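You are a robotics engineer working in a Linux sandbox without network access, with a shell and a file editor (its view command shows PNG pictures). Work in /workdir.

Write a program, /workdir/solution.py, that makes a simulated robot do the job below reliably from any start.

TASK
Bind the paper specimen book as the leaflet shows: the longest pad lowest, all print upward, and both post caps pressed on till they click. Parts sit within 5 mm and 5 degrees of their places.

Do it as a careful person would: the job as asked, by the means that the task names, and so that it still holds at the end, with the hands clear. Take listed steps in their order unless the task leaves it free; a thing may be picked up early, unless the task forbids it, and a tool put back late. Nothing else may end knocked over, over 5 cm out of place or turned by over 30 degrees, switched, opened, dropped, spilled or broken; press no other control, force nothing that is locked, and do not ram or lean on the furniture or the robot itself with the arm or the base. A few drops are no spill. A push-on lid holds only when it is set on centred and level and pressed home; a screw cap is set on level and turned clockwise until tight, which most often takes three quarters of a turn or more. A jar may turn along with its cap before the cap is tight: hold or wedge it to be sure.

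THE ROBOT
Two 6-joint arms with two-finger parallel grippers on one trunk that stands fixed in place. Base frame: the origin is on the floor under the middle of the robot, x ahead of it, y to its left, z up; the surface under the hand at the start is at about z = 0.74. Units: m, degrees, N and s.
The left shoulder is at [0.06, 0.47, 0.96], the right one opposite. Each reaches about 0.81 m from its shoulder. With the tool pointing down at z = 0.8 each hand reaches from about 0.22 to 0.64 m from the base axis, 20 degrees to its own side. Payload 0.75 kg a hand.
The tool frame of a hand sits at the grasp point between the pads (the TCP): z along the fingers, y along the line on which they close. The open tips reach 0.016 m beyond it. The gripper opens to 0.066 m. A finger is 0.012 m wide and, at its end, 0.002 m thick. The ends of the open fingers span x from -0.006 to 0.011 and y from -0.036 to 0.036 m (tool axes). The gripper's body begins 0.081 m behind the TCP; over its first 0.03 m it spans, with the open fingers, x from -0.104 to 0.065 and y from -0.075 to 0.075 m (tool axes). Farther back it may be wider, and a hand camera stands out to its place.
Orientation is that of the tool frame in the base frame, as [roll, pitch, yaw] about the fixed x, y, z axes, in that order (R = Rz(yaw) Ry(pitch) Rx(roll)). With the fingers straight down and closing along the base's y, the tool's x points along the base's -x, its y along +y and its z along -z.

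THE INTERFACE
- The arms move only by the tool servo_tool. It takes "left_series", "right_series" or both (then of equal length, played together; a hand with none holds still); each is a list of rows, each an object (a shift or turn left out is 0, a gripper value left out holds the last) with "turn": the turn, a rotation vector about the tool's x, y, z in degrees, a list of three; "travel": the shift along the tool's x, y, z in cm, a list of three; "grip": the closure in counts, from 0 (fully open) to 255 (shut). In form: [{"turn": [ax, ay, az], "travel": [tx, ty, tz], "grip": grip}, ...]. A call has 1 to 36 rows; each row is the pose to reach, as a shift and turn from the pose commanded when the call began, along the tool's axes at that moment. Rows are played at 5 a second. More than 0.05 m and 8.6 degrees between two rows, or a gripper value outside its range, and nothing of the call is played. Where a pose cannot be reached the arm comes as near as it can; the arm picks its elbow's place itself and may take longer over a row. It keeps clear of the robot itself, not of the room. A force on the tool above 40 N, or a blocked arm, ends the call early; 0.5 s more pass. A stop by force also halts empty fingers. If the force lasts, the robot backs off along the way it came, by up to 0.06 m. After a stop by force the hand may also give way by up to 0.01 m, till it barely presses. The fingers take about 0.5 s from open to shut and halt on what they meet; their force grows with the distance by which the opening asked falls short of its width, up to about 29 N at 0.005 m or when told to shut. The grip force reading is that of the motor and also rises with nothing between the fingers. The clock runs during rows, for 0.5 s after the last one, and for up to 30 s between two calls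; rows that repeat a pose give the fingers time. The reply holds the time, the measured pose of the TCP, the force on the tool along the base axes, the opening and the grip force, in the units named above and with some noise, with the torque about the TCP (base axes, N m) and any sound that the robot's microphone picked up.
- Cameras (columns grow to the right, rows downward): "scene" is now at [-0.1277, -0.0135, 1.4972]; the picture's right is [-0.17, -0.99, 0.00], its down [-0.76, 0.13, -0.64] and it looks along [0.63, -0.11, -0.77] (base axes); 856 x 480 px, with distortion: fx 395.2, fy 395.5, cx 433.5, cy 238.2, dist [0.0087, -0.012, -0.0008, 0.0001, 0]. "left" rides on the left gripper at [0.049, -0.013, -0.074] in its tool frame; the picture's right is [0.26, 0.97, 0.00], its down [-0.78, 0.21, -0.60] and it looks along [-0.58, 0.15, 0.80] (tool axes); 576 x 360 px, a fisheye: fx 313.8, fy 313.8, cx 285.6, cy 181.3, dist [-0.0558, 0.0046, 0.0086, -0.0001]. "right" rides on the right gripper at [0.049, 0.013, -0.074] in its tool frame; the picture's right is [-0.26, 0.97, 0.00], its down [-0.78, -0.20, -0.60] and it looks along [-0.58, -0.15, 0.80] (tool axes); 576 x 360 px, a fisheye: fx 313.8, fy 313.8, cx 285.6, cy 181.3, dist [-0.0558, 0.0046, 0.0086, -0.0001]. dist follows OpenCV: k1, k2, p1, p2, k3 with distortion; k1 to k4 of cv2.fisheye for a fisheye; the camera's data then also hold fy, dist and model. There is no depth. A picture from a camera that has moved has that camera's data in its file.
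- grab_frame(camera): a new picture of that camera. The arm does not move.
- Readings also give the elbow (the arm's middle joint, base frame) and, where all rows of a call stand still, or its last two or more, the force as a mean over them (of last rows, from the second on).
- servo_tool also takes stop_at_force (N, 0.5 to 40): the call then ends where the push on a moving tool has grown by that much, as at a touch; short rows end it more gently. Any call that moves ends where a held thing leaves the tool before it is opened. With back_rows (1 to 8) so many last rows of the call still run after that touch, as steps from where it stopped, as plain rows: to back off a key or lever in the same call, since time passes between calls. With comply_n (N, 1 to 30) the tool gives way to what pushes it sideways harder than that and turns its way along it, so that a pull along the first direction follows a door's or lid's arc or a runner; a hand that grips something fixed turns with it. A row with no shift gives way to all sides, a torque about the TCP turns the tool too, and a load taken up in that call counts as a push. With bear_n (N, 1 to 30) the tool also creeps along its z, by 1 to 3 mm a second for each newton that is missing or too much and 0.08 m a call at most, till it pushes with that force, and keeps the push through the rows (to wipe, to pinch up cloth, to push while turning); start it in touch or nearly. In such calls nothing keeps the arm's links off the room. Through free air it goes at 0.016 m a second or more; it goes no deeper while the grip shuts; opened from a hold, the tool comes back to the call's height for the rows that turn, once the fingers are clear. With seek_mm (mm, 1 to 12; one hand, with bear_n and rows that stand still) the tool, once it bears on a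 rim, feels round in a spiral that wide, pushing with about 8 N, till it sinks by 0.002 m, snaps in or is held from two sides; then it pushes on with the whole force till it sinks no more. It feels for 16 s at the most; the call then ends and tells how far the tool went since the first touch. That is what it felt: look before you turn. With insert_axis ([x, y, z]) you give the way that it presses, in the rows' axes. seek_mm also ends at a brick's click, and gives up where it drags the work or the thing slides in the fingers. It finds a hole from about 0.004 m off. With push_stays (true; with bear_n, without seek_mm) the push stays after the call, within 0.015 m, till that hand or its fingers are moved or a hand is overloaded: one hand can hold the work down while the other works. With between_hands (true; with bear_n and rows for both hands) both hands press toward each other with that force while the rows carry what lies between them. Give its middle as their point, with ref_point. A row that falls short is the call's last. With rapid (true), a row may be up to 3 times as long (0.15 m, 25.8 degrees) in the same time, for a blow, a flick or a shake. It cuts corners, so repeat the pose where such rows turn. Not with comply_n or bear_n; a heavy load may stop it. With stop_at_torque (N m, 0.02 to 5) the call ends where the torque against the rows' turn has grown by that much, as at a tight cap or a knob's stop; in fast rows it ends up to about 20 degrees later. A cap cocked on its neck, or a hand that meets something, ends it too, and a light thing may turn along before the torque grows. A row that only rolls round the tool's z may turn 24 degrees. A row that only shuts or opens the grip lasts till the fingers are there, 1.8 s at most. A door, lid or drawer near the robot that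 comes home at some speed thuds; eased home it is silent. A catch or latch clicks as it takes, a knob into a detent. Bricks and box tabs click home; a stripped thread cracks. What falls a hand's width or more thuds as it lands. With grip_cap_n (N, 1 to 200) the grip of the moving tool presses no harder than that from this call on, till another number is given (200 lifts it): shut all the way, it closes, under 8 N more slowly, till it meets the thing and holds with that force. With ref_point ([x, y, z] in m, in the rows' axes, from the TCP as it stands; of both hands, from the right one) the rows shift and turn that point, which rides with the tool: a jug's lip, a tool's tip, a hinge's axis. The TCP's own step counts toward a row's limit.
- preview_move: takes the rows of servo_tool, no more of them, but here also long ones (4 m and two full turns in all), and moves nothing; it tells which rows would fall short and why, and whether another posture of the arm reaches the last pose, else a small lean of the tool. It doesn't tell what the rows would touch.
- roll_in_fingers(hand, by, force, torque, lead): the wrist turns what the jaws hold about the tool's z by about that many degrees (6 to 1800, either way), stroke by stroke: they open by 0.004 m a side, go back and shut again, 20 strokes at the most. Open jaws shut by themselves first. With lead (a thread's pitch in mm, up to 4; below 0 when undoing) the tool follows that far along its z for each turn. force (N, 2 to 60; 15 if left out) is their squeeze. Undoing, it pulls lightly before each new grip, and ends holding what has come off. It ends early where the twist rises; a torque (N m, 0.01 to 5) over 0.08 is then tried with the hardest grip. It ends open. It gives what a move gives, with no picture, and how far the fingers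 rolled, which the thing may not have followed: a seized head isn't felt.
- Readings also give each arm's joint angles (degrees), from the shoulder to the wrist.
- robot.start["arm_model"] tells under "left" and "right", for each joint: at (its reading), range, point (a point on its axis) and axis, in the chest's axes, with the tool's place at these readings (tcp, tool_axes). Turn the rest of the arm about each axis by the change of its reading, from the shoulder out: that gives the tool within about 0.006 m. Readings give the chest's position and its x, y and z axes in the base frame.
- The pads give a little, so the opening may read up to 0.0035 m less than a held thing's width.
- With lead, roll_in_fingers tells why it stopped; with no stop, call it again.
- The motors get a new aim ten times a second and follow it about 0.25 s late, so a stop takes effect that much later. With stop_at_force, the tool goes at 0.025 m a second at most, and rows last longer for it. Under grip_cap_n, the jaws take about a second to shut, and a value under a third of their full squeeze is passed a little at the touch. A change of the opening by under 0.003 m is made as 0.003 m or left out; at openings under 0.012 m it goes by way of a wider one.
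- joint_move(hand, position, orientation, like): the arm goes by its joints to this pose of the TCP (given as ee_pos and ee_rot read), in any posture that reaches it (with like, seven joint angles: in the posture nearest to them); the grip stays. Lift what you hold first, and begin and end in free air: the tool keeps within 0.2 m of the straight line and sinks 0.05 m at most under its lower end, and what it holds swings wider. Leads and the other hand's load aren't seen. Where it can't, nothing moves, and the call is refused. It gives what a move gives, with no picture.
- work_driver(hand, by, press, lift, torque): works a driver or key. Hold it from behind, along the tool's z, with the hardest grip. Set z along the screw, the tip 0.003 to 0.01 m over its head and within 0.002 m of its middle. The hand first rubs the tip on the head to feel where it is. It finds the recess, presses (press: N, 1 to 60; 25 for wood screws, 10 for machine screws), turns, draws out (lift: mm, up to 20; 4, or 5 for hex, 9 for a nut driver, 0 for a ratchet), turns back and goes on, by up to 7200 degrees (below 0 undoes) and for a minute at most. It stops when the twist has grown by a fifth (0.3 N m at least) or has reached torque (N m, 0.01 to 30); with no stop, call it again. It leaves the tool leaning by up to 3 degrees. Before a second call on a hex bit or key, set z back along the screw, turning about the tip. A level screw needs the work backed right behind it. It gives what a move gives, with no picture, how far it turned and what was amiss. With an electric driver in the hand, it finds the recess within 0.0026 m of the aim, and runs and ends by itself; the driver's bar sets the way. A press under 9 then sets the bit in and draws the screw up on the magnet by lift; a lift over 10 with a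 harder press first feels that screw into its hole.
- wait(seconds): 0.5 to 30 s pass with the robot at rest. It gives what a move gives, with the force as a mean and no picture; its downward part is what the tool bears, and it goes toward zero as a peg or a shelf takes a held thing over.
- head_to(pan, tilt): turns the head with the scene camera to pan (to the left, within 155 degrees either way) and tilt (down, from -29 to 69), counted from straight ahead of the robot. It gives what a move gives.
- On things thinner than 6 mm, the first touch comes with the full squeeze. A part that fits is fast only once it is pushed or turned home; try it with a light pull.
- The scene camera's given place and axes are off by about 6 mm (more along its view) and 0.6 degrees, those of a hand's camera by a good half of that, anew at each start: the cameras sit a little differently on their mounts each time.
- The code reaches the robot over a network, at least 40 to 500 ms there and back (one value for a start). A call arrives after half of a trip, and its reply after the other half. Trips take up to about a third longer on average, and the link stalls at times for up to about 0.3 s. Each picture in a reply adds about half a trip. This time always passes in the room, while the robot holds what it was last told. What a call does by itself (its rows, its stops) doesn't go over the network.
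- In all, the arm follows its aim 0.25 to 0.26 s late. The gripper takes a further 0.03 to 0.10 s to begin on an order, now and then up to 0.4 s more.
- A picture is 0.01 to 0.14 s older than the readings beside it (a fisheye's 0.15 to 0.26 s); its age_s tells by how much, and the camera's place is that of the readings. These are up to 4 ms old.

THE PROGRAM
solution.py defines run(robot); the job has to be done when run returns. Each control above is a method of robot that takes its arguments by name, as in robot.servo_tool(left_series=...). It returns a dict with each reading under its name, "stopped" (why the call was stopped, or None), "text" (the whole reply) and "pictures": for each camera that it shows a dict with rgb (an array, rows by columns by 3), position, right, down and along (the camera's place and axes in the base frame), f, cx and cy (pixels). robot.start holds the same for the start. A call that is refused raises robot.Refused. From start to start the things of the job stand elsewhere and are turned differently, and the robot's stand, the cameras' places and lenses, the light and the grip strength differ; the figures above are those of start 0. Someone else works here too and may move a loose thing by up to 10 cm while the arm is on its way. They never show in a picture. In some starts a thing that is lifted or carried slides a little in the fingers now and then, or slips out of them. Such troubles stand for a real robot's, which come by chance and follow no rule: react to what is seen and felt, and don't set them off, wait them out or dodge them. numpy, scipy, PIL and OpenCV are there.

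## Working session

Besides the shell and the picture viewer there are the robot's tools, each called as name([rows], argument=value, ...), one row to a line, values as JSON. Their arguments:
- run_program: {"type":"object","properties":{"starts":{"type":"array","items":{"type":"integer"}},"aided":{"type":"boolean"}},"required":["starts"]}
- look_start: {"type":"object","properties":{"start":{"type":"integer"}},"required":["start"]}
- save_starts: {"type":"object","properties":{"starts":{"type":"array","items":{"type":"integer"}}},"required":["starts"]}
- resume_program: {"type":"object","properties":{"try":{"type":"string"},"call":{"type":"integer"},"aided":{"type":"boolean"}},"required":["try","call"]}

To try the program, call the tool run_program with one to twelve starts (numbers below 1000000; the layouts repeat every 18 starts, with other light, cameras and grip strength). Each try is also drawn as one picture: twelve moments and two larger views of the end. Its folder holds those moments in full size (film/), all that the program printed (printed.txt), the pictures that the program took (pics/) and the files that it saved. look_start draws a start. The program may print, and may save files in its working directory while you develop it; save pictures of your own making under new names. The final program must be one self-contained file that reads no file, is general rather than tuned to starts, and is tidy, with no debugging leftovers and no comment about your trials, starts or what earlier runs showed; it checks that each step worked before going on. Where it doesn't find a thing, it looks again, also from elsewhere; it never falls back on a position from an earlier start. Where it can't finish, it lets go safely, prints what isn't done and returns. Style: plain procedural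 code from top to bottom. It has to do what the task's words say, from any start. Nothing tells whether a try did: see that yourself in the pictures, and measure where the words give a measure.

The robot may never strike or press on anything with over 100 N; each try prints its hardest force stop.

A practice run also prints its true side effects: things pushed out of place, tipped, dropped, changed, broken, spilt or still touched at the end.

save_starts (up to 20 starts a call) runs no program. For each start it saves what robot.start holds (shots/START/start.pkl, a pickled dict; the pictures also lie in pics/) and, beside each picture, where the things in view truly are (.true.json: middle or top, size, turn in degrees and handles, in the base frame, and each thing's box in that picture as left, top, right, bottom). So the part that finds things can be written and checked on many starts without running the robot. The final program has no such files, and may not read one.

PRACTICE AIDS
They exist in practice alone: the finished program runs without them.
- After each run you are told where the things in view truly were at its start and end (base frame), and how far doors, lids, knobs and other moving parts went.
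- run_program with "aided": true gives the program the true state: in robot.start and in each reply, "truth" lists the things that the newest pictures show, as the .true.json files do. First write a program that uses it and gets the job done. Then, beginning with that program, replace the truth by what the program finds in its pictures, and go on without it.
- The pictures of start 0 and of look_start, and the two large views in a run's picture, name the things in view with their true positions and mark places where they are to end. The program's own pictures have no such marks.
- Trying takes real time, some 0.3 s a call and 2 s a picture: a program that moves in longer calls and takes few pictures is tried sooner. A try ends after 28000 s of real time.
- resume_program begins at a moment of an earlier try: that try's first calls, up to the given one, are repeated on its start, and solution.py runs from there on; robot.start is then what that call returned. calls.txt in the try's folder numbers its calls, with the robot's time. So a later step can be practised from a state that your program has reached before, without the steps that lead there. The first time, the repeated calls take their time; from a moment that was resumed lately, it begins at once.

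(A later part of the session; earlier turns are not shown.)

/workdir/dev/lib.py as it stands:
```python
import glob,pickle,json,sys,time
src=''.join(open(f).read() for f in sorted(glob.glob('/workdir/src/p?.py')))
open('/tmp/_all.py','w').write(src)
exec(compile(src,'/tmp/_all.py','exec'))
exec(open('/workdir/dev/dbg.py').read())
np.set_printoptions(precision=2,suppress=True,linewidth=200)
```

run_program(starts=[152,153,154,155,156,157,158,159,160,161,162,166], aided=true)

```text
start 152: the program ran to its end; ended at 831 s after 419 calls; force stops 0; side effects: none; picture: runs/035_start152/film.png
truly, at the start (base frame, m): back board middle [0.465, -0.196, 0.775], turned 94.0 degrees; green paper pad middle [0.279, -0.462, 0.744], turned 95.0 degrees; pink paper pad middle [0.325, 0.004, 0.744], turned -170.0 degrees; blue paper pad middle [0.537, -0.464, 0.744], turned 71.0 degrees; yellow paper pad middle [0.525, 0.118, 0.744], turned 165.0 degrees; orange paper pad middle [0.339, 0.162, 0.744], turned 77.0 degrees; white paper pad middle [0.415, -0.456, 0.744], turned -94.0 degrees; front cover middle [0.337, -0.243, 0.753], turned -93.0 degrees; spine bar middle [0.25, -0.211, 0.744], turned -77.0 degrees; post cap middle [0.293, -0.147, 0.746], turned 103.0 degrees; post cap middle [0.449, -0.333, 0.746], turned -159.0 degrees; specimen book leaflet middle [0.722, -0.249, 0.873], turned -93.0 degrees
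truly, at the end (base frame, m): back board middle [0.461, -0.196, 0.775], turned 92.0 degrees; green paper pad middle [0.46, -0.198, 0.748], turned 93.0 degrees; pink paper pad middle [0.46, -0.208, 0.756], turned 93.0 degrees; blue paper pad middle [0.461, -0.218, 0.764], turned 92.0 degrees; yellow paper pad middle [0.462, -0.227, 0.772], turned 93.0 degrees; orange paper pad middle [0.462, -0.237, 0.78], turned 92.0 degrees; white paper pad middle [0.463, -0.246, 0.788], turned 92.0 degrees; front cover middle [0.463, -0.256, 0.793], turned 92.0 degrees; spine bar middle [0.464, -0.287, 0.799], turned -88.0 degrees; post cap middle [0.481, -0.286, 0.81], turned 130.0 degrees; post cap middle [0.447, -0.287, 0.81], turned 19.0 degrees; orange tier card middle [0.376, 0.805, 0.793], turned -90.0 degrees; yellow tier card middle [0.328, 0.805, 0.781], turned -90.0 degrees; red tier card middle [0.424, 0.805, 0.804], turned -90.0 degrees; header card middle [0.472, 0.805, 0.818], turned -90.0 degrees; grooved card holder middle [0.4, 0.805, 0.753], turned -90.0 degrees
The book is bound.

start 153: the program ran to its end; ended at 982 s after 454 calls; force stops 0; side effects: none; picture: runs/035_start153/film.png
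truly, at the start (base frame, m): back board middle [0.5, 0.173, 0.775], turned -140.0 degrees; green paper pad middle [0.386, -0.031, 0.744], turned 7.0 degrees; pink paper pad middle [0.418, 0.437, 0.744], turned 91.0 degrees; blue paper pad middle [0.561, -0.172, 0.744], turned 14.0 degrees; yellow paper pad middle [0.538, 0.441, 0.744], turned -48.0 degrees; orange paper pad middle [0.312, 0.411, 0.744], turned -81.0 degrees; white paper pad middle [0.332, 0.068, 0.744], turned -2.0 degrees; front cover middle [0.33, 0.21, 0.753], turned -123.0 degrees; spine bar middle [0.334, -0.129, 0.744], turned 173.0 degrees; post cap middle [0.421, -0.196, 0.746], turned 160.0 degrees; post cap middle [0.53, 0.035, 0.746], turned -173.0 degrees; specimen book leaflet middle [0.721, 0.127, 0.873], turned -89.0 degrees
truly, at the end (base frame, m): back board middle [0.49, 0.176, 0.775], turned -136.0 degrees; green paper pad middle [0.491, 0.177, 0.748], turned -136.0 degrees; pink paper pad middle [0.499, 0.183, 0.756], turned -136.0 degrees; blue paper pad middle [0.505, 0.19, 0.764], turned -136.0 degrees; yellow paper pad middle [0.512, 0.197, 0.772], turned -136.0 degrees; orange paper pad middle [0.519, 0.203, 0.78], turned -136.0 degrees; white paper pad middle [0.525, 0.21, 0.788], turned -136.0 degrees; front cover middle [0.533, 0.216, 0.793], turned -135.0 degrees; spine bar middle [0.554, 0.238, 0.799], turned -136.0 degrees; post cap middle [0.543, 0.25, 0.81], turned -46.0 degrees; post cap middle [0.566, 0.226, 0.81], turned 143.0 degrees
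Setback: the pink pad is not where it was
Setback: the left arm was stopped: stopped in row 6 (left hand): the held thing left the tool; the commanded pose is now the measured one
Setback: the left arm was stopped: stopped in row 4 (left hand): the held thing left the tool; the commanded pose is now the measured one
The book is bound.

start 154: the program ran to its end; ended at 1205 s after 508 calls; force stops 0; side effects: none; picture: runs/035_start154/film.png
truly, at the start (base frame, m): back board middle [0.444, 0.148, 0.775], turned -94.0 degrees; green paper pad middle [0.33, -0.041, 0.744], turned -92.0 degrees; pink paper pad middle [0.484, 0.368, 0.744], turned -87.0 degrees; blue paper pad middle [0.549, -0.095, 0.744], turned -107.0 degrees; yellow paper pad middle [0.599, 0.32, 0.744], turned -88.0 degrees; orange paper pad middle [0.403, 0.402, 0.744], turned -85.0 degrees; white paper pad middle [0.432, -0.071, 0.744], turned -101.0 degrees; front cover middle [0.355, 0.156, 0.753], turned -96.0 degrees; spine bar middle [0.33, 0.267, 0.744], turned 170.0 degrees; post cap middle [0.57, 0.104, 0.746], turned -73.0 degrees; post cap middle [0.528, 0.069, 0.746], turned -67.0 degrees
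truly, at the end (base frame, m): back board middle [0.438, 0.152, 0.775], turned -92.0 degrees; green paper pad middle [0.438, 0.153, 0.748], turned -92.0 degrees; pink paper pad middle [0.439, 0.163, 0.756], turned -92.0 degrees; blue paper pad middle [0.439, 0.172, 0.764], turned -92.0 degrees; yellow paper pad middle [0.439, 0.182, 0.772], turned -92.0 degrees; orange paper pad middle [0.439, 0.192, 0.78], turned -92.0 degrees; white paper pad middle [0.44, 0.202, 0.788], turned -92.0 degrees; front cover middle [0.349, 0.155, 0.753], turned -97.0 degrees; spine bar middle [0.33, 0.267, 0.744], turned 170.0 degrees; post cap middle [0.57, 0.104, 0.746], turned -73.0 degrees; post cap middle [0.528, 0.069, 0.746], turned -67.0 degrees
Setback: the pink pad is not where it was
Setback: the left arm was stopped: stopped in row 8 (left hand): the held thing left the tool; the commanded pose is now the measured one
Setback: the left arm was stopped: stopped in row 6 (left hand): the held thing left the tool; the commanded pose is now the measured one
Setback: the front cover is not where it was
Setback: the front cover is not where it was
Setback: the front cover is not where it was
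Setback: the front cover is not where it was
Setback: the front cover is not where it was
Setback: the front cover is not where it was
Setback: the front cover is not where it was
Setback: the front cover is not where it was
Setback: the front cover is not where it was
Setback: the front cover is not where it was
Setback: the front cover is not where it was
Setback: the front cover is not where it was
Setback: the front cover is not where it was
Setback: the front cover is not where it was
Setback: the front cover is not where it was
Setback: the front cover is not where it was
Setback: the front cover is not where it was
Setback: the front cover is not where it was
Not in place: front cover, spine bar, first cap, second cap

start 155: the program ran to its end; ended at 885 s after 371 calls; force stops 0; side effects: none; picture: runs/035_start155/film.png
truly, at the start (base frame, m): back board middle [0.481, 0.158, 0.775], turned -97.0 degrees; green paper pad middle [0.305, -0.169, 0.744], turned 95.0 degrees; pink paper pad middle [0.443, 0.387, 0.744], turned -103.0 degrees; blue paper pad middle [0.523, -0.081, 0.744], turned -91.0 degrees; yellow paper pad middle [0.591, 0.41, 0.744], turned -119.0 degrees; orange paper pad middle [0.342, 0.403, 0.744], turned -92.0 degrees; white paper pad middle [0.511, -0.243, 0.744], turned 76.0 degrees; front cover middle [0.387, 0.23, 0.753], turned -82.0 degrees; spine bar middle [0.342, 0.098, 0.744], turned 123.0 degrees; post cap middle [0.326, 0.241, 0.746], turned -2.0 degrees; post cap middle [0.409, 0.089, 0.746], turned 57.0 degrees; specimen book leaflet middle [0.731, 0.106, 0.873], turned -89.0 degrees
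truly, at the end (base frame, m): back board middle [0.47, 0.175, 0.775], turned -98.0 degrees; green paper pad middle [0.47, 0.177, 0.748], turned -97.0 degrees; pink paper pad middle [0.471, 0.186, 0.756], turned -98.0 degrees; blue paper pad middle [0.472, 0.196, 0.764], turned -98.0 degrees; yellow paper pad middle [0.473, 0.205, 0.772], turned -99.0 degrees; orange paper pad middle [0.474, 0.214, 0.78], turned -98.0 degrees; white paper pad middle [0.476, 0.224, 0.788], turned -98.0 degrees; front cover middle [0.477, 0.233, 0.793], turned -98.0 degrees; spine bar middle [0.482, 0.264, 0.799], turned 82.0 degrees; post cap middle [0.465, 0.266, 0.81], turned -63.0 degrees; post cap middle [0.498, 0.262, 0.81], turned 112.0 degrees
Setback: the spine bar is not where it was
Setback: the fingers missed the second cap
The book is bound.

start 156: the program ran to its end; ended at 759 s after 373 calls; force stops 0; side effects: none; picture: runs/035_start156/film.png
truly, at the start (base frame, m): back board middle [0.553, 0.202, 0.775], turned -83.0 degrees; green paper pad middle [0.391, -0.018, 0.744], turned -86.0 degrees; pink paper pad middle [0.433, 0.447, 0.744], turned -90.0 degrees; blue paper pad middle [0.605, -0.064, 0.744], turned -116.0 degrees; yellow paper pad middle [0.537, 0.463, 0.744], turned -68.0 degrees; orange paper pad middle [0.322, 0.518, 0.744], turned -81.0 degrees; white paper pad middle [0.48, 0.021, 0.744], turned -102.0 degrees; front cover middle [0.341, 0.367, 0.753], turned -88.0 degrees; spine bar middle [0.385, 0.287, 0.744], turned -74.0 degrees; post cap middle [0.359, 0.157, 0.746], turned 119.0 degrees; post cap middle [0.32, -0.138, 0.746], turned -158.0 degrees; cover rest middle [0.341, 0.367, 0.746], turned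 -88.0 degrees
truly, at the end (base frame, m): back board middle [0.549, 0.208, 0.775], turned -83.0 degrees; green paper pad middle [0.548, 0.209, 0.748], turned -83.0 degrees; pink paper pad middle [0.548, 0.219, 0.756], turned -82.0 degrees; blue paper pad middle [0.547, 0.229, 0.764], turned -83.0 degrees; yellow paper pad middle [0.545, 0.238, 0.772], turned -83.0 degrees; orange paper pad middle [0.544, 0.247, 0.78], turned -83.0 degrees; white paper pad middle [0.543, 0.257, 0.788], turned -82.0 degrees; front cover middle [0.542, 0.266, 0.793], turned -82.0 degrees; spine bar middle [0.538, 0.297, 0.799], turned -82.0 degrees; post cap middle [0.554, 0.299, 0.81], turned 97.0 degrees; post cap middle [0.521, 0.295, 0.81], turned 61.0 degrees; cover rest middle [0.341, 0.367, 0.746], turned -88.0 degrees
The book is bound.

start 157: the program ran to its end; ended at 979 s after 422 calls; force stops 0; side effects: none; picture: runs/035_start157/film.png
truly, at the start (base frame, m): back board middle [0.492, 0.145, 0.775], turned -87.0 degrees; green paper pad middle [0.349, -0.209, 0.744], turned -91.0 degrees; pink paper pad middle [0.432, 0.37, 0.744], turned -93.0 degrees; blue paper pad middle [0.657, -0.201, 0.744], turned 171.0 degrees; yellow paper pad middle [0.546, 0.374, 0.744], turned 58.0 degrees; orange paper pad middle [0.314, 0.374, 0.744], turned -79.0 degrees; white paper pad middle [0.465, -0.063, 0.744], turned -105.0 degrees; front cover middle [0.337, 0.143, 0.753], turned -90.0 degrees; spine bar middle [0.592, 0.058, 0.744], turned -55.0 degrees; post cap middle [0.545, -0.058, 0.746], turned -13.0 degrees; post cap middle [0.311, 0.22, 0.746], turned -123.0 degrees
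truly, at the end (base frame, m): back board middle [0.482, 0.16, 0.775], turned -81.0 degrees; green paper pad middle [0.482, 0.162, 0.748], turned -81.0 degrees; pink paper pad middle [0.482, 0.171, 0.756], turned -81.0 degrees; blue paper pad middle [0.479, 0.181, 0.764], turned -80.0 degrees; yellow paper pad middle [0.479, 0.19, 0.772], turned -80.0 degrees; orange paper pad middle [0.477, 0.2, 0.78], turned -80.0 degrees; white paper pad middle [0.475, 0.209, 0.788], turned -80.0 degrees; front cover middle [0.474, 0.218, 0.793], turned -80.0 degrees; spine bar middle [0.468, 0.249, 0.799], turned -80.0 degrees; post cap middle [0.451, 0.246, 0.81], turned 145.0 degrees; post cap middle [0.485, 0.251, 0.81], turned -171.0 degrees
The book is bound.

start 158: the program ran to its end; ended at 753 s after 378 calls; force stops 0; side effects: none; picture: runs/035_start158/film.png
truly, at the start (base frame, m): back board middle [0.463, 0.232, 0.775], turned -9.0 degrees; green paper pad middle [0.389, -0.227, 0.744], turned 37.0 degrees; pink paper pad middle [0.394, 0.401, 0.744], turned -94.0 degrees; blue paper pad middle [0.335, 0.011, 0.744], turned -166.0 degrees; yellow paper pad middle [0.512, 0.418, 0.744], turned 103.0 degrees; orange paper pad middle [0.271, 0.48, 0.744], turned -27.0 degrees; white paper pad middle [0.504, 0.094, 0.744], turned -71.0 degrees; front cover middle [0.303, 0.294, 0.753], turned -82.0 degrees; spine bar middle [0.331, 0.12, 0.744], turned 55.0 degrees; post cap middle [0.407, 0.091, 0.746], turned 50.0 degrees; post cap middle [0.449, -0.095, 0.746], turned -173.0 degrees
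truly, at the end (base frame, m): back board middle [0.455, 0.235, 0.775], turned -9.0 degrees; green paper pad middle [0.453, 0.235, 0.748], turned -9.0 degrees; pink paper pad middle [0.443, 0.237, 0.756], turned -8.0 degrees; blue paper pad middle [0.434, 0.238, 0.764], turned -8.0 degrees; yellow paper pad middle [0.424, 0.24, 0.772], turned -8.0 degrees; orange paper pad middle [0.415, 0.241, 0.78], turned -8.0 degrees; white paper pad middle [0.406, 0.242, 0.788], turned -8.0 degrees; front cover middle [0.396, 0.243, 0.793], turned -8.0 degrees; spine bar middle [0.365, 0.248, 0.799], turned 172.0 degrees; post cap middle [0.368, 0.265, 0.81], turned -150.0 degrees; post cap middle [0.363, 0.232, 0.81], turned -7.0 degrees; cover rest middle [0.303, 0.294, 0.746], turned -82.0 degrees
Setback: the white pad is not where it was
The book is bound.

start 159: the program ran to its end; ended at 1007 s after 466 calls; force stops 0; side effects: none; picture: runs/035_start159/film.png
truly, at the start (base frame, m): back board middle [0.439, 0.162, 0.775], turned -87.0 degrees; green paper pad middle [0.32, -0.195, 0.744], turned 113.0 degrees; pink paper pad middle [0.282, 0.132, 0.744], turned -90.0 degrees; blue paper pad middle [0.548, -0.019, 0.744], turned 107.0 degrees; yellow paper pad middle [0.514, 0.408, 0.744], turned -147.0 degrees; orange paper pad middle [0.38, 0.411, 0.744], turned -83.0 degrees; white paper pad middle [0.446, -0.069, 0.744], turned -98.0 degrees; front cover middle [0.36, 0.23, 0.753], turned -90.0 degrees; spine bar middle [0.579, 0.162, 0.744], turned -132.0 degrees; post cap middle [0.299, 0.325, 0.746], turned -46.0 degrees; post cap middle [0.38, -0.055, 0.746], turned -102.0 degrees
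truly, at the end (base frame, m): back board middle [0.429, 0.171, 0.775], turned -85.0 degrees; green paper pad middle [0.428, 0.173, 0.748], turned -85.0 degrees; pink paper pad middle [0.427, 0.182, 0.756], turned -86.0 degrees; blue paper pad middle [0.426, 0.191, 0.764], turned -85.0 degrees; yellow paper pad middle [0.425, 0.201, 0.772], turned -86.0 degrees; orange paper pad middle [0.425, 0.211, 0.78], turned -86.0 degrees; white paper pad middle [0.424, 0.22, 0.788], turned -85.0 degrees; front cover middle [0.423, 0.229, 0.793], turned -86.0 degrees; spine bar middle [0.421, 0.261, 0.799], turned 95.0 degrees; post cap middle [0.404, 0.259, 0.81], turned -99.0 degrees; post cap middle [0.438, 0.262, 0.81], turned 115.0 degrees; cover rest middle [0.36, 0.23, 0.746], turned -90.0 degrees
Setback: the pink pad is not where it was
Setback: the left arm was stopped: stopped in row 6 (left hand): the held thing left the tool; the commanded pose is now the measured one
Setback: the left arm was stopped: stopped in row 6 (left hand): the held thing left the tool; the commanded pose is now the measured one
The book is bound.

start 160: the program ran to its end; ended at 1011 s after 467 calls; force stops 0; side effects: none; picture: runs/035_start160/film.png
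truly, at the start (base frame, m): back board middle [0.577, -0.001, 0.775], turned -163.0 degrees; green paper pad middle [0.393, -0.184, 0.744], turned 84.0 degrees; pink paper pad middle [0.488, 0.174, 0.744], turned -94.0 degrees; blue paper pad middle [0.61, -0.349, 0.744], turned -10.0 degrees; yellow paper pad middle [0.637, 0.178, 0.744], turned -95.0 degrees; orange paper pad middle [0.396, 0.334, 0.744], turned 18.0 degrees; white paper pad middle [0.591, -0.224, 0.744], turned -68.0 degrees; front cover middle [0.403, 0.077, 0.753], turned -99.0 degrees; spine bar middle [0.357, -0.026, 0.744], turned -74.0 degrees; post cap middle [0.489, -0.119, 0.746], turned 139.0 degrees; post cap middle [0.446, -0.005, 0.746], turned 86.0 degrees
truly, at the end (base frame, m): back board middle [0.481, -0.329, 0.775], turned -91.0 degrees; green paper pad middle [0.481, -0.326, 0.748], turned -91.0 degrees; pink paper pad middle [0.48, -0.317, 0.756], turned -91.0 degrees; blue paper pad middle [0.481, -0.308, 0.764], turned -91.0 degrees; yellow paper pad middle [0.481, -0.298, 0.772], turned -91.0 degrees; orange paper pad middle [0.481, -0.289, 0.78], turned -91.0 degrees; white paper pad middle [0.482, -0.279, 0.788], turned -91.0 degrees; front cover middle [0.482, -0.269, 0.793], turned -91.0 degrees; spine bar middle [0.482, -0.238, 0.799], turned -91.0 degrees; post cap middle [0.465, -0.238, 0.81], turned 125.0 degrees; post cap middle [0.499, -0.239, 0.81], turned 86.0 degrees
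Setback: the left arm does not follow its aim
The book is bound.

start 161: the program ran to its end; ended at 1057 s after 503 calls; force stops 0; side effects: none; picture: runs/035_start161/film.png
truly, at the start (base frame, m): back board middle [0.599, 0.091, 0.775], turned 153.0 degrees; green paper pad middle [0.354, -0.176, 0.744], turned -91.0 degrees; pink paper pad middle [0.496, 0.299, 0.744], turned -100.0 degrees; blue paper pad middle [0.66, -0.308, 0.744], turned -173.0 degrees; yellow paper pad middle [0.616, 0.261, 0.744], turned -59.0 degrees; orange paper pad middle [0.371, 0.344, 0.744], turned -171.0 degrees; white paper pad middle [0.543, -0.158, 0.744], turned -63.0 degrees; front cover middle [0.406, 0.123, 0.753], turned -84.0 degrees; spine bar middle [0.423, -0.002, 0.744], turned -69.0 degrees; post cap middle [0.608, -0.05, 0.746], turned -32.0 degrees; post cap middle [0.444, -0.224, 0.746], turned -83.0 degrees
truly, at the end (base frame, m): back board middle [0.543, 0.527, 0.775], turned 89.0 degrees; green paper pad middle [0.543, 0.525, 0.748], turned 89.0 degrees; pink paper pad middle [0.542, 0.516, 0.756], turned 89.0 degrees; blue paper pad middle [0.541, 0.506, 0.764], turned 89.0 degrees; yellow paper pad middle [0.541, 0.497, 0.772], turned 89.0 degrees; orange paper pad middle [0.541, 0.487, 0.78], turned 89.0 degrees; white paper pad middle [0.541, 0.478, 0.788], turned 89.0 degrees; front cover middle [0.542, 0.468, 0.793], turned 88.0 degrees; spine bar middle [0.54, 0.437, 0.799], turned 89.0 degrees; post cap middle [0.523, 0.438, 0.81], turned -62.0 degrees; post cap middle [0.557, 0.437, 0.81], turned 96.0 degrees
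The book is bound.

start 162: the program ran to its end; ended at 892 s after 420 calls; force stops 0; side effects: none; picture: runs/035_start162/film.png
truly, at the start (base frame, m): back board middle [0.436, -0.169, 0.775], turned 92.0 degrees; green paper pad middle [0.309, -0.407, 0.744], turned -83.0 degrees; pink paper pad middle [0.423, 0.098, 0.744], turned -119.0 degrees; blue paper pad middle [0.553, -0.182, 0.744], turned -85.0 degrees; yellow paper pad middle [0.541, 0.052, 0.744], turned 86.0 degrees; orange paper pad middle [0.305, 0.114, 0.744], turned -86.0 degrees; white paper pad middle [0.434, -0.365, 0.744], turned -91.0 degrees; front cover middle [0.315, -0.061, 0.753], turned -72.0 degrees; spine bar middle [0.354, -0.234, 0.744], turned -137.0 degrees; post cap middle [0.423, -0.446, 0.746], turned -64.0 degrees; post cap middle [0.567, -0.332, 0.746], turned -6.0 degrees
truly, at the end (base frame, m): back board middle [0.427, -0.121, 0.775], turned 90.0 degrees; green paper pad middle [0.427, -0.123, 0.748], turned 90.0 degrees; pink paper pad middle [0.426, -0.133, 0.756], turned 91.0 degrees; blue paper pad middle [0.427, -0.142, 0.764], turned 91.0 degrees; yellow paper pad middle [0.427, -0.152, 0.772], turned 90.0 degrees; orange paper pad middle [0.428, -0.161, 0.78], turned 90.0 degrees; white paper pad middle [0.428, -0.171, 0.788], turned 89.0 degrees; front cover middle [0.427, -0.18, 0.793], turned 90.0 degrees; spine bar middle [0.427, -0.212, 0.799], turned 90.0 degrees; post cap middle [0.444, -0.211, 0.81], turned 30.0 degrees; post cap middle [0.41, -0.211, 0.81], turned -163.0 degrees; yellow tier card middle [0.378, 0.855, 0.781], turned -90.0 degrees; orange tier card middle [0.426, 0.855, 0.793], turned -90.0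 degrees; red tier card middle [0.474, 0.855, 0.804], turned -90.0 degrees
Setback: the back board is not where it was
Setback: the right arm was stopped: stopped in row 8 (right hand): the held thing left the tool; the commanded pose is now the measured one
Setback: the right arm was stopped: stopped in row 16 (right hand): the held thing left the tool; the commanded pose is now the measured one
The book is bound.

start 166: the program ran to its end; ended at 1092 s after 535 calls; force stops 0; side effects: none; picture: runs/035_start166/film.png
truly, at the start (base frame, m): back board middle [0.47, -0.252, 0.775], turned 19.0 degrees; green paper pad middle [0.314, -0.567, 0.744], turned 13.0 degrees; pink paper pad middle [0.411, 0.032, 0.744], turned -98.0 degrees; blue paper pad middle [0.581, -0.489, 0.744], turned -176.0 degrees; yellow paper pad middle [0.539, 0.127, 0.744], turned -102.0 degrees; orange paper pad middle [0.288, 0.029, 0.744], turned 46.0 degrees; white paper pad middle [0.292, -0.43, 0.744], turned -45.0 degrees; front cover middle [0.306, -0.178, 0.753], turned -86.0 degrees; spine bar middle [0.42, -0.378, 0.744], turned 30.0 degrees; post cap middle [0.286, -0.261, 0.746], turned 77.0 degrees; post cap middle [0.465, -0.091, 0.746], turned -10.0 degrees; specimen book leaflet middle [0.73, -0.198, 0.873], turned -100.0 degrees
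truly, at the end (base frame, m): back board middle [0.459, -0.257, 0.775], turned 21.0 degrees; green paper pad middle [0.458, -0.259, 0.748], turned 20.0 degrees; pink paper pad middle [0.449, -0.261, 0.756], turned 21.0 degrees; blue paper pad middle [0.44, -0.264, 0.764], turned 21.0 degrees; yellow paper pad middle [0.431, -0.267, 0.772], turned 21.0 degrees; orange paper pad middle [0.422, -0.271, 0.78], turned 21.0 degrees; white paper pad middle [0.413, -0.274, 0.788], turned 21.0 degrees; front cover middle [0.404, -0.278, 0.793], turned 21.0 degrees; spine bar middle [0.375, -0.289, 0.799], turned 21.0 degrees; post cap middle [0.381, -0.305, 0.81], turned 40.0 degrees; post cap middle [0.369, -0.273, 0.81], turned 99.0 degrees; orange tier card middle [0.376, 0.805, 0.793], turned -90.0 degrees; yellow tier card middle [0.328, 0.805, 0.781], turned -90.0 degrees; red tier card middle [0.424, 0.805, 0.804], turned -90.0 degrees; header card middle [0.472, 0.805, 0.818], turned -90.0 degrees; grooved card holder middle [0.4, 0.805, 0.753], turned -90.0 degrees
Setback: the right arm was stopped: stopped in row 6 (right hand): the held thing left the tool; the commanded pose is now the measured one
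Setback: the right arm was stopped: stopped in row 7 (right hand): the held thing left the tool; the commanded pose is now the measured one
The book is bound.
```

```bash
cd /workdir; f=runs/035_start154/log.txt; n=$(grep -n "PLAN front cover" $f | head -1 | cut -d: -f1); sed -n "$((n-2)),$((n+62))p" $f | cut -c1-220 | sed 's/\(\*[a-z]*:-- \)\{2,\}/*--.. /' | grep -v "plan_step\|recover right\|opening\|survey"
```

```text
[254  568.9]    found back[-1.6  1.1  0.7] yaw1 front[-4.8 -1.8 -3.4] yaw-1 spine[-2.7 -0.3 -0.3] yaw-179 first[-9.1  1.9  0. ] yaw70 secon[-7.7  0.3  0. ] yaw62
[254  568.9]    PLAN front cover left ('carry', 0.031, 0, 0) (0.319,0.061,0.7400,-81)
[254  568.9]  take left front cover ('carry', 0.031, 0, 0)
[254  568.9]    reach_for left front cover ('carry', 0.031, 0, 0)
[257  578.0]      look finge:9/./././. *front:9/9/9/9/. white:9/./9/./.  err[-1.8  0.4 -0.2] yaw0 ttilt0
[259  580.7]      look finge:9/./././. *front:9/9/9/9/. white:9/./9/./.  err[-2.   0.4  0. ] yaw0 ttilt0
[260  584.2]    land left (0.353,0.151,0.7655,84) [0.01 0.   0.02] 0.0015 0.0
[262  588.3]      landed [-0.7  0.4  0.2] rot [0.3 0.2 0.2] F [-5.4, 5.4, -1.4]
[264  592.4]  put_down left (0.319,0.061,0.7400,-81)
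[265  594.9]    TEXT stopped in row 6 (left hand): the held thing left the tool; the commanded pose is now the measured one
[265  594.9]    SETBACK the left arm was stopped: stopped in row 6 (left hand): the held thing left the tool; the commanded pose is now the measured one
[265  594.9]  recover left
[271  607.0]    found back[-1.5  0.9  0.7] yaw1 front:? spine[-2.7 -0.4 -0.3] yaw-179 first[-9.1  1.9  0. ] yaw70 secon[-7.7  0.3  0. ] yaw62
[271  607.0]  search front cover
[275  618.6]    PLAN front cover left ('bind', 0.004, 0, 0) None
[275  618.6]  take left front cover ('bind', 0.004, 0, 0)
[275  618.6]    reach_for left front cover ('bind', 0.004, 0, 0)
[278  625.9]      match_anew () front cover
[278  625.9]      look finge:9/./././. *--..  err[ 99.6 -27.7  40.6] yaw115 ttilt0
[278  625.9]      SETBACK the front cover is not where it was
[278  625.9]  recover left
[283  638.0]    found back[-1.5  0.9  0.7] yaw1 front:? spine[-2.7 -0.4 -0.3] yaw-179 first[-9.1  1.9  0. ] yaw70 secon[-7.7  0.3  0. ] yaw62
[283  638.0]  search front cover
[287  649.7]    PLAN front cover left ('bind', 0.004, 0, 0) None
[287  649.7]  take left front cover ('bind', 0.004, 0, 0)
[287  649.7]    reach_for left front cover ('bind', 0.004, 0, 0)
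[290  657.0]      match_anew () front cover
[290  657.0]      look finge:9/./././. *--..  err[103.3 -23.5  40.6] yaw115 ttilt0
[290  657.0]      SETBACK the front cover is not where it was
[290  657.0]  recover left
[295  669.3]    found back[-1.5  0.9  0.7] yaw1 front:? spine[-2.7 -0.4 -0.3] yaw-179 first[-9.1  1.9  0. ] yaw70 secon[-7.7  0.3  0. ] yaw62
[295  669.3]  search front cover
[299  681.0]    PLAN front cover left ('bind', 0.004, 0, 0) None
[299  681.0]  take left front cover ('bind', 0.004, 0, 0)
[299  681.0]    reach_for left front cover ('bind', 0.004, 0, 0)
[302  688.0]      match_anew () front cover
[302  688.0]      look finge:9/./././. *--..  err[112.8 -22.   40.6] yaw109 ttilt0
[302  688.0]      SETBACK the front cover is not where it was
[302  688.0]  recover left
[307  700.0]    found back[-1.5  0.9  0.7] yaw1 front:? spine[-2.7 -0.4 -0.3] yaw-179 first[-9.1  1.9  0. ] yaw70 secon[-7.7  0.3  0. ] yaw62
[307  700.0]  search front cover
```

```bash
cd /workdir && wc -l src/p?.py && cat src/p3.py
```

```text
  283 src/p1.py
  360 src/p2.py
  345 src/p3.py
  169 src/p4.py
  271 src/p5.py
  378 src/p6.py
 1806 total
# ---------------------------------------------------------------- surveying the table

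CELL, MAP_CORNER, MAP_SHAPE = 2.5 * MM, np.array([0.0, -0.8]), (360, 640)
MAP = MAP_CORNER + CELL * np.moveaxis(np.indices(MAP_SHAPE), 0, -1)
STAND_FRONT, STAND_TOP = 0.175, 0.855
LEAFLET_WIDTH, LEAFLET_HEIGHT, LEAFLET_SLOPE = 0.42, 0.265, 2.0
# The cover may lie on its rest or on the table, and the bar's direction is hard to see.
LOOSER = {"cover": (1.3, 1.3, 30, 5, 5, 1.5), "bar": (1, 1, 1, 1, 1, 2.5)}


def on_map(grid, points):
    cell = np.clip((points[..., :2] - MAP_CORNER) / CELL + 0.5, 0, np.array(MAP_SHAPE) - 1)
    return grid[cell[..., 0].astype(int), cell[..., 1].astype(int)]


def lying(plans, height=TABLE):
    """Poses from an array of (x, y, yaw)."""
    poses = np.zeros(plans.shape[:-1] + (4, 4))
    poses[..., :3, :3] = spin_about(2, plans[..., 2])
    poses[..., :2, 3], poses[..., 2:, 3] = plans[..., :2], (height, 1)
    return poses


def outline(low, high, count=12):
    """Points round a rectangle."""
    xs, ys = np.linspace(low[0], high[0], count), np.linspace(low[1], high[1], count // 2)
    return np.r_[lattice(xs, [low[1], high[1]], [0]), lattice([low[0], high[0]], ys, [0])]


def footprint(part, margin, counts=(12, 5)):
    return lattice(np.linspace(part.low[0] - margin, part.high[0] + margin, counts[0]),
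                   np.linspace(part.low[1] - margin, part.high[1] + margin, counts[1]), [0])


def cells_under(T, low, high, margin=0.0):
    """The cells of the map under a box."""
    local = apply(inv(T), np.dstack([MAP, np.full(MAP_SHAPE, TABLE)]))[..., :2]
    return ((local > low[:2] - margin) & (local < high[:2] + margin)).all(-1)


def sort_colours(view):
    """Mark in a view the bare table, what is bright, and each layer's colour."""
    distances = {layer[0]: colour_distance(view, view.rgb, layer[4]) for layer in LAYERS}
    table = colour_distance(view, view.rgb, (0, 0, 0))
    nearest = np.minimum(table, np.min(list(distances.values()), 0))
    view.bare = (table <= nearest) & (table < 14)
    view.marks = {name: (d < np.minimum(table, 26)) & (d < nearest + 6)
                  for name, d in distances.items()}
    lighter = view.rgb - view.table
    view.bright = (lighter.min(2) > 18) & (np.ptp(lighter, axis=2) < 35)


def from_above(job, view, height, *images):
    """Lay these images out on the map, as if all that they show were at this height."""
    eye = where(view.camera, job.x)
    pixels = project(view.picture, apply(inv(eye), np.dstack([MAP, np.full(MAP_SHAPE, height)])))
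    over_stand = eye[0, 3] + (MAP[..., 0] - eye[0, 3]) * (eye[2, 3] - STAND_TOP) / (
        eye[2, 3] - height)
    shown = (MAP[..., 0] > STAND_FRONT) & ((over_stand > STAND_FRONT) | (eye[0, 3] > STAND_FRONT))
    return [sample(image * view.clear, pixels) * shown for image in images]


def best_place(rng, seeds, yaws, *terms):
    """The (x, y, yaw) at which each set of points gathers the most from its map, and that sum."""
    if not len(seeds):
        return None, 0.0
    seeds = rng.permutation(seeds)[:6000 // len(yaws), :2]
    plans = np.c_[np.repeat(seeds, len(yaws), 0), np.tile(yaws, len(seeds))]
    for scale in (1, 0.6, 0.3, 0.15, 0):
        score = sum(on_map(gain, apply(lying(plans), points)).mean(1) for gain, points in terms)
        leaders = plans[np.argsort(-score)[:8]]
        plans = np.repeat(leaders, 60, 0) + scale * rng.normal(0, (0.008, 0.008, 0.07), (480, 3))
        plans[::60] = leaders
    return leaders[0], score.max()


def leaflet_heights(job, points):
    local = apply(inv(job.leaflet), points)
    height = np.clip(local[..., 0] * LEAFLET_SLOPE, 0, LEAFLET_HEIGHT)
    return TABLE + height * (np.abs(local[..., 1]) < LEAFLET_WIDTH / 2 + 0.01)


def locate_leaflet(job, view):
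    """The pose of the middle of the leaflet's foot, with x pointing behind it, or None."""
    bright, bare = from_above(job, view, TABLE, view.bright, view.bare)
    seeds = MAP[(bright > 0.5) & (np.roll(bare, 4, 0) > 0.5) & (MAP[..., 0] > 0.5)]
    across = np.linspace(-0.5, 0.5, 40) * (LEAFLET_WIDTH - 0.01)
    around = np.r_[lattice([-0.003, -0.012], across, [0]),
                   lattice([0.003, 0.006], np.array([-0.52, 0.52]) * LEAFLET_WIDTH, [0])]
    plan, score = best_place(
        job.rng, seeds, np.arange(-30, 31, 3) * DEG, (0.5 * bare - bright, around),
        (np.maximum(bright, 0.6 - bare), lattice([0.003, 0.012, 0.02], across, [0])))
    return lying(plan) if score > 0.9 else None


def end_likeness(view, eye, part, T):
    """How much the picture looks as if the part's holes, or its posts, were where T puts them."""
    grey = view.rgb.mean(2)
    size = 2 * int(8 * MM * view.picture["f"] / norm(eye[:3, 3] - T[:3, 3])) + 3
    detail = np.abs(grey - cv2.medianBlur(np.uint8(grey), size))

    def seen(*axes):
        return sample(detail, project(view.picture, apply(inv(eye) @ T, lattice(*axes))))

    near = np.arange(-3, 3.1, 1.5) * MM
    if part.kind == "board":
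        return max(seen([dx], [dy - HOLE_Y, dy + HOLE_Y], np.arange(10, 66, 4) * MM).mean()
                   for dx in 2 * near for dy in 2 * near)
    holes = sum(seen(near, near + sign * HOLE_Y, [part.high[2]]).max() for sign in (-1, 1))
    return holes / 2 - 2 * seen(2 * near, 2 * near, [part.high[2]]).mean()


def end_for_end(part):
    return flat(part.low[0] + part.high[0], 0, 0, np.pi)


def open_spots(job, view, part, marked):
    """The marked cells of the map at which a part may lie: not those on neighbouring tables."""
    table = MAP[job.table]
    marked = marked & ((MAP > table.min(0) - 0.1) & (MAP < table.max(0) + 0.1)).all(2)
    spots = np.c_[MAP[marked], np.full(marked.sum(), TABLE)]
    spots = spots[leaflet_heights(job, spots + (0.01, 0, 0)) <= TABLE]
    eye = where(view.camera, job.x)[:3, 3]
    return spots if part.bound else spots[~hidden(job, job.x, eye, spots, part, 3 * MM)]


def locate_cap(job, view, cap):
    """The pose of a cap, from its glint amid bare table, or None. Its last place comes first."""
    grey, bare = from_above(job, view, TABLE + CAP_HEIGHT, view.rgb.mean(2), view.bare)
    detail = grey - cv2.medianBlur(np.uint8(grey), 21)
    glint, plain = np.clip(detail / 40, 0, 1), bare * (np.abs(detail) < 15)
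    dark = np.clip(-cv2.erode(detail, np.ones((3, 3))) / 25, 0, 1)
    last = norm(MAP - where(cap, job.x)[:2, 3], axis=2) < 12 * MM
    plan, score = best_place(
        job.rng, open_spots(job, view, cap, glint > 0.6), [0],
        (glint * (1 + 0.3 * last), ring(SIDE, 0, 2 * MM, 8)["point"]),
        (0.7 * dark, ring(SIDE, 0, 10 * MM, 16)["point"]),
        (-1.5 * np.clip(detail / 20 - 0.5, 0, 1), ring(SIDE, 0, 13 * MM, 16)["point"]),
        (plain - 1, ring(SIDE, 0, 21 * MM, 24)["point"]))
    return lying(plan) if score > 1 else None


def locate_layer(job, view, part, level, book=None):
    """The pose of a layer from its colour and shape, or None. Bound pads show as steps.

    Given the book's cells, it is looked for only there, where it has less bare table round it.
    """
    own, bare, shown = from_above(job, view, level + part.high[2], view.marks[part.name],
                                  view.bare & ~view.bright, True)
    half, middle = (part.high - part.low) / 2, (part.low[0] + part.high[0]) / 2
    terms = [(gain, np.concatenate([outline(-half - d * MM, half + d * MM) for d in margins]))
             for gain, margins in ((own - bare + 0.5 * (1 - shown), (0, -8)),
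                                   (0.5 * bare - own + 0.3 * (1 - shown), (4, 9)))]
    steps = job.parts[1:job.parts.index(part)] if part.bound else []
    for pad in steps:
        colour, = from_above(job, view, TABLE + pad.seat + pad.high[2], view.marks[pad.name])
        strip = lattice(pad.high[0] - middle - np.r_[4, 9, 14] * MM, np.arange(-2, 3) * 0.01, [0])
        terms.append(((colour - 0.3) / len(steps), strip))
    seeds = open_spots(job, view, part, own > 0.5) if book is None else MAP[book & (own > 0.5)]
    yaws = yaw_of(where(part, job.x)) + np.arange(-80, 91, 10) * DEG
    plan, score = best_place(job.rng, seeds, yaws, *terms)
    if score < (0.82 if book is None else 0.65):
        return None
    T = lying(plan, level) @ pose((-middle, 0, 0))
    ways = [T] if part.bound and part is not job.board else [T, T @ end_for_end(part)]
    return max(ways, key=lambda way: end_likeness(view, where(view.camera, job.x), part, way))


def locate_part(job, view, part):
    """The pose of a loose part, or None. One that was dropped may lie on the book."""
    if part.kind == "cap":
        return locate_cap(job, view, part)
    if part.dropped and (part.kind, job.top.kind) != ("cover", "board"):
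        book = cells_under(where(job.board, job.x), job.board.low, job.board.high)
        found = locate_layer(job, view, part, where(job.top, job.x)[2, 3] + job.top.high[2], book)
        part.on_book = found is not None and on_map(book, apply(found, (part.low + part.high) / 2))
        if part.on_book:
            return found
    return locate_layer(job, view, part, TABLE + (part.kind == "cover") * REST_HEIGHT / 2)


def seen_at(job, view, part, T):
    """Take a part to lie where a view shows it, so that it shares the error of that camera."""
    assume(job, part, T, LYING * LOOSER.get(part.kind, 1))
    ray = T[:3, 3] - where(view.camera, job.x)[:3, 3]
    motion = sensitivity(view.camera, job.x)
    shift = motion[:3] + np.cross(motion[3:].T, T[:3, 3]).T
    link = np.eye(len(job.x))
    link[part.slot[:3]] += T[:3, :3].T @ (shift - np.outer(ray, shift[2]) / ray[2])
    job.P = link @ job.P @ link.T


def bare_table(job, view):
    """The map of the largest even stretch of the table's colour."""
    change = cv2.morphologyEx(view.scaled[1], cv2.MORPH_GRADIENT, np.ones((3, 3))).max(2)
    bare = from_above(job, view, TABLE, view.bare & (change < 12))[0] > 0.9
    _, labels, sizes, _ = cv2.connectedComponentsWithStats(np.uint8(bare), connectivity=4)
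    return labels == 1 + sizes[1:, cv2.CC_STAT_AREA].argmax()


def command(job, name, **arguments):
    """Call the robot, and listen whether a cap snaps on, or pops off again."""
    try:
        reply = getattr(job.robot, name)(**arguments)
    except job.robot.Refused as refusal:
        raise Setback(f"the robot refused: {refusal}") from refusal
    for sound in re.findall("snap|click|pop", str(reply.get("heard"))):
        job.clicked = sound != "pop"
    return reply


def take_picture(job, camera):
    """A new view from a camera, whose place is noted."""
    arm = camera.parent
    name = arm.name if arm else "scene"
    picture = command(job, "grab_frame", camera=name)["pictures"][name]
    if arm:
        note_pose(job, arm, picture_pose(picture) @ inv(camera.anchor))
    else:
        camera.anchor = picture_pose(picture)
    return new_view(job, picture, camera)


def agrees(part, found, believed):
    """Whether a part was found where it was believed, either way round. The book shows roughly."""
    if part.kind == "cap":
        return norm((found - believed)[:2, 3]) < 10 * MM
    middle = (part.low + part.high) / 2
    turn = abs((inv(believed) @ found)[1, 0]) * part.high[0]
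    shift = norm((apply(found, middle) - apply(believed, middle))[:2])
    return max(shift, turn) < (25 if part.bound else 10) * MM


def top_leaf(job):
    """The topmost long layer of what is bound so far."""
    return [part for part in job.parts if part.bound and part.kind not in ("bar", "cap")][-1]


def find_book(job, view):
    layer = top_leaf(job)
    found = locate_layer(job, view, layer, TABLE + layer.seat)
    if found is not None and not (job.board.known and agrees(layer, found, where(layer, job.x))):
        seen_at(job, view, job.board, raised(found, -layer.seat))
        job.board.tries.clear()


def find_parts(job, view, parts):
    """Find these loose parts. One that doesn't show, or is tilted, is taken to be where it was.

    The caps look alike, so that each keeps its place while the other is looked for.
    """
    eye, sought = where(view.camera, job.x)[:3, 3], list(parts)
    earlier = {part: where(part, job.x) for part in parts if part.known}
    for part in earlier:
        part.known = part.kind == "cap"
    for part, T in earlier.items():
        covered = hidden(job, job.x, eye, apply(raised(T, part.high[2]), footprint(part, 0)), part)
        if covered.mean() > 0.3 or tilt_of(T) > 5 * DEG:
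            part.known = True
            sought.remove(part)
    for part in sought:
        found = locate_part(job, view, part)
        if found is not None:
            if part in earlier and agrees(part, found, earlier[part]):
                found = earlier[part]
            else:
                part.tries.clear()
            seen_at(job, view, part, found)
    for part in earlier:
        part.known = True


def survey(job):
    """Look over the table with the head camera."""
    view = take_picture(job, job.head)
    sort_colours(view)
    leaflet = locate_leaflet(job, view)
    job.leaflet, job.table = job.leaflet if leaflet is None else leaflet, bare_table(job, view)
    if job.leaflet is None:
        raise Setback("the leaflet is not to be seen")
    find_book(job, view)
    find_parts(job, view, [part for part in job.parts if not part.bound])


def match_anew(job, view, part):
    """Match a part that may have been pushed a little, or lie the other way round or askew."""
    if part.parent and not part.bound:
        loosen(job, part, spread(4, 5))
        return match_body(job, view, part)
    body = job.board if part.bound and part.kind != "cap" else part
    T, parent, usual = where(body, job.x), body.parent, LYING * LOOSER.get(body.kind, 1)
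    starts = [(flat(x * MM, y * MM, 0), usual)
              for x, y in ((0, 0), (14, 0), (-14, 0), (0, 10), (0, -10))]
    if body.kind in ("pad", "cover") or body is job.top is job.board:
        starts.append((end_for_end(body), usual))
    if body.kind in ("pad", "cover", "bar"):
        starts.append((flat(0, 0, 4 * MM), ASKEW))
    for start, sigma in starts:
        assume(job, body, T @ start, sigma, parent)
        fit = match_body(job, view, part, anew=True)
        if fit and start[0, 0] < 0:
            raise Setback(f"the {part.name} lies the other way round")
        if fit:
            return fit
    assume(job, body, T, LYING, parent)
    body.known = parent is not None


def best_in_view(job, view, left_out=()):
    """Up to four layers that show well in a view, the clearest first."""
    edges = {part: edges_in_view(job, view, part) * (1 + 3 * (part is job.top))
             for part in job.parts if part.known and part not in left_out and part.kind != "cap"}
    return [part for part in sorted(edges, key=edges.get, reverse=True) if edges[part] > 40][:4]


def look(job, arm, *wanted):
    """Match what a hand's camera shows. Raises if a wanted part is not where it was."""
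    view = take_picture(job, arm.camera)
    if arm.grip == 0:
        match_body(job, view, arm.fingers)
    for part in wanted:
        if not (match_body(job, view, part) or match_anew(job, view, part)):
            raise Setback(f"the {part.name} is not where it was")
    for part in best_in_view(job, view, wanted):
        match_body(job, view, part)


def look_around(job, arm):
    """Count the layers that a hand's camera matches while its own place is still doubtful.

    The first match sways the others, so each is tried as the first, and the best outcome stands.
    """
    view = take_picture(job, arm.camera)
    match_body(job, view, arm.fingers)
    parts, before = best_in_view(job, view), (job.x, job.P)
    outcomes = [(0, 0) + before]
    for first in range(len(parts)):
        job.x, job.P = before
        fits = [match_body(job, view, part) for part in parts[first:] + parts[:first]]
        found = [fit.good.sum() for fit in fits if fit]
        outcomes.append((sum(found), len(found), job.x, job.P))
    _, matches, job.x, job.P = max(outcomes, key=lambda outcome: outcome[0])
    return matches
```

```bash
cd /workdir && cat dev/rp.py && cat dev/mk.sh && ls runs | tail -20
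```

```text
exec(open('/workdir/dev/lib.py').read())
import zlib,io,os
class Up(pickle.Unpickler):
    def find_class(s,m,n): return Record if n=='SimpleNamespace' else super().find_class(m,n)
class Run:
    def __init__(s,k):
        k=str(k); s.dir=glob.glob(f'/workdir/runs/{int(k.split(":")[0]):03d}_'+('start'+k.split(':')[1] if ':' in k else '*'))[0]; s.snap={}; f=open(s.dir+'/snap.pkl','rb')
        files=[p for p in sorted(glob.glob(s.dir+'/pics/*.png'),key=lambda p:int(os.path.basename(p).split('_')[0])) if not os.path.basename(p).startswith('000_')]
        try: s.replies={n:(name,k,r) for n,name,k,r in pickle.load(open(s.dir+'/replies.pkl','rb'))}
        except Exception: s.replies={}
        for p in files:
            try: n,tag,more,z=pickle.load(f)
            except EOFError: break
            assert more['camera'] in p,(p,more); s.snap[n+1]=(more['camera'],z,p)
    def picture(s,n):
        p=s.snap[n][2]; d=json.load(open(p[:-3]+'json')); d['rgb']=cv2.imread(p)[...,::-1].copy(); return d
    def truth(s,n): return s.replies[n][2].get('truth')
    def job(s,n):
        """job just before picture n; its robot returns that picture"""
        job=Record(**Up(io.BytesIO(zlib.decompress(s.snap[n][1]))).load()); pic=s.picture(n); cam=s.snap[n][0]
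        job.robot=Record(grab_frame=lambda camera:{'pictures':{cam:pic}},Refused=KeyError); job.clicked=False; job.board.binder=getattr(job.board,'binder',None)
        for p in job.parts: p.rim=cap_rim() if p.kind=='cap' else layer_rim(p,p is job.top)
        for p in job.parts: p.on_book=getattr(p,'on_book',False); p.dropped=getattr(p,'dropped',p.on_book)
        for a in job.arms: a.fingers.rim=finger_rim(); a.fingers.bound=False
        return job,(job.head if cam=='scene' else [a for a in job.arms if a.name==cam][0].camera)
def six(T): return np.round(as_six(T)/spread(1,1),1)
class Fake:
    """replays the recorded replies, loosely following the order of calls"""
    class Refused(Exception): pass
    def __init__(s,run,n): s.run=run; s.n=n-1; s.last=None
    def grab_frame(s,camera):
        s.n=min(k for k in s.run.snap if k>s.n); assert s.run.snap[s.n][0]==camera,(s.n,camera)
        s.last=s.run.replies[s.n][2]; return {**s.last,'pictures':{camera:s.run.picture(s.n)}}
    def servo_tool(s,**k):
        shut=[v for a,v in k.items() if 'series' in a][0][0]['grip']
        grip=lambda n:[v for a,v in s.run.replies[n][1].items() if 'series' in a][0][0]['grip']
        n=s.n+1
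        while n in s.run.replies and s.run.replies[n][0]!='grab_frame':
            if s.run.replies[n][0]=='servo_tool' and grip(n)==shut: 
                if s.run.replies[s.n][0]=='servo_tool' and grip(s.n)==shut and n>s.n+1: break
                s.n=n; break
            if s.run.replies[n][0]=='servo_tool' and s.run.replies[s.n][0]=='servo_tool' and grip(s.n)==shut: break
            n+=1
        return s.run.replies[s.n][2]
    def joint_move(s,**k):
        if s.run.replies[s.n+1][0]=='joint_move': s.n+=1
        return s.run.replies[s.n][2]
def err_of(job,part,truth):
    ts=[t for t in truth or [] if t['name']==TRUE_NAME.get(part.name,'post cap')]
    if not ts: return None
    T=where(part,job.x); c=apply(T,(part.low+part.high)/2); t=min(ts,key=lambda t:norm(np.array(t['centre'])[:2]-c[:2]))
    return (c-t['centre'])/MM
#!/bin/bash
# mk.sh [extra files]: solution with dev hooks
cd /workdir; cat src/p?.py dev/dbg.py dev/hooks.py "$@" > solution.py; python -m py_compile solution.py && echo ok
034_start144
034_start145
034_start146
034_start147
034_start148
034_start149
034_start150
034_start151
035_start152
035_start153
035_start154
035_start155
035_start156
035_start157
035_start158
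035_start159
035_start160
035_start161
035_start162
035_start166
```

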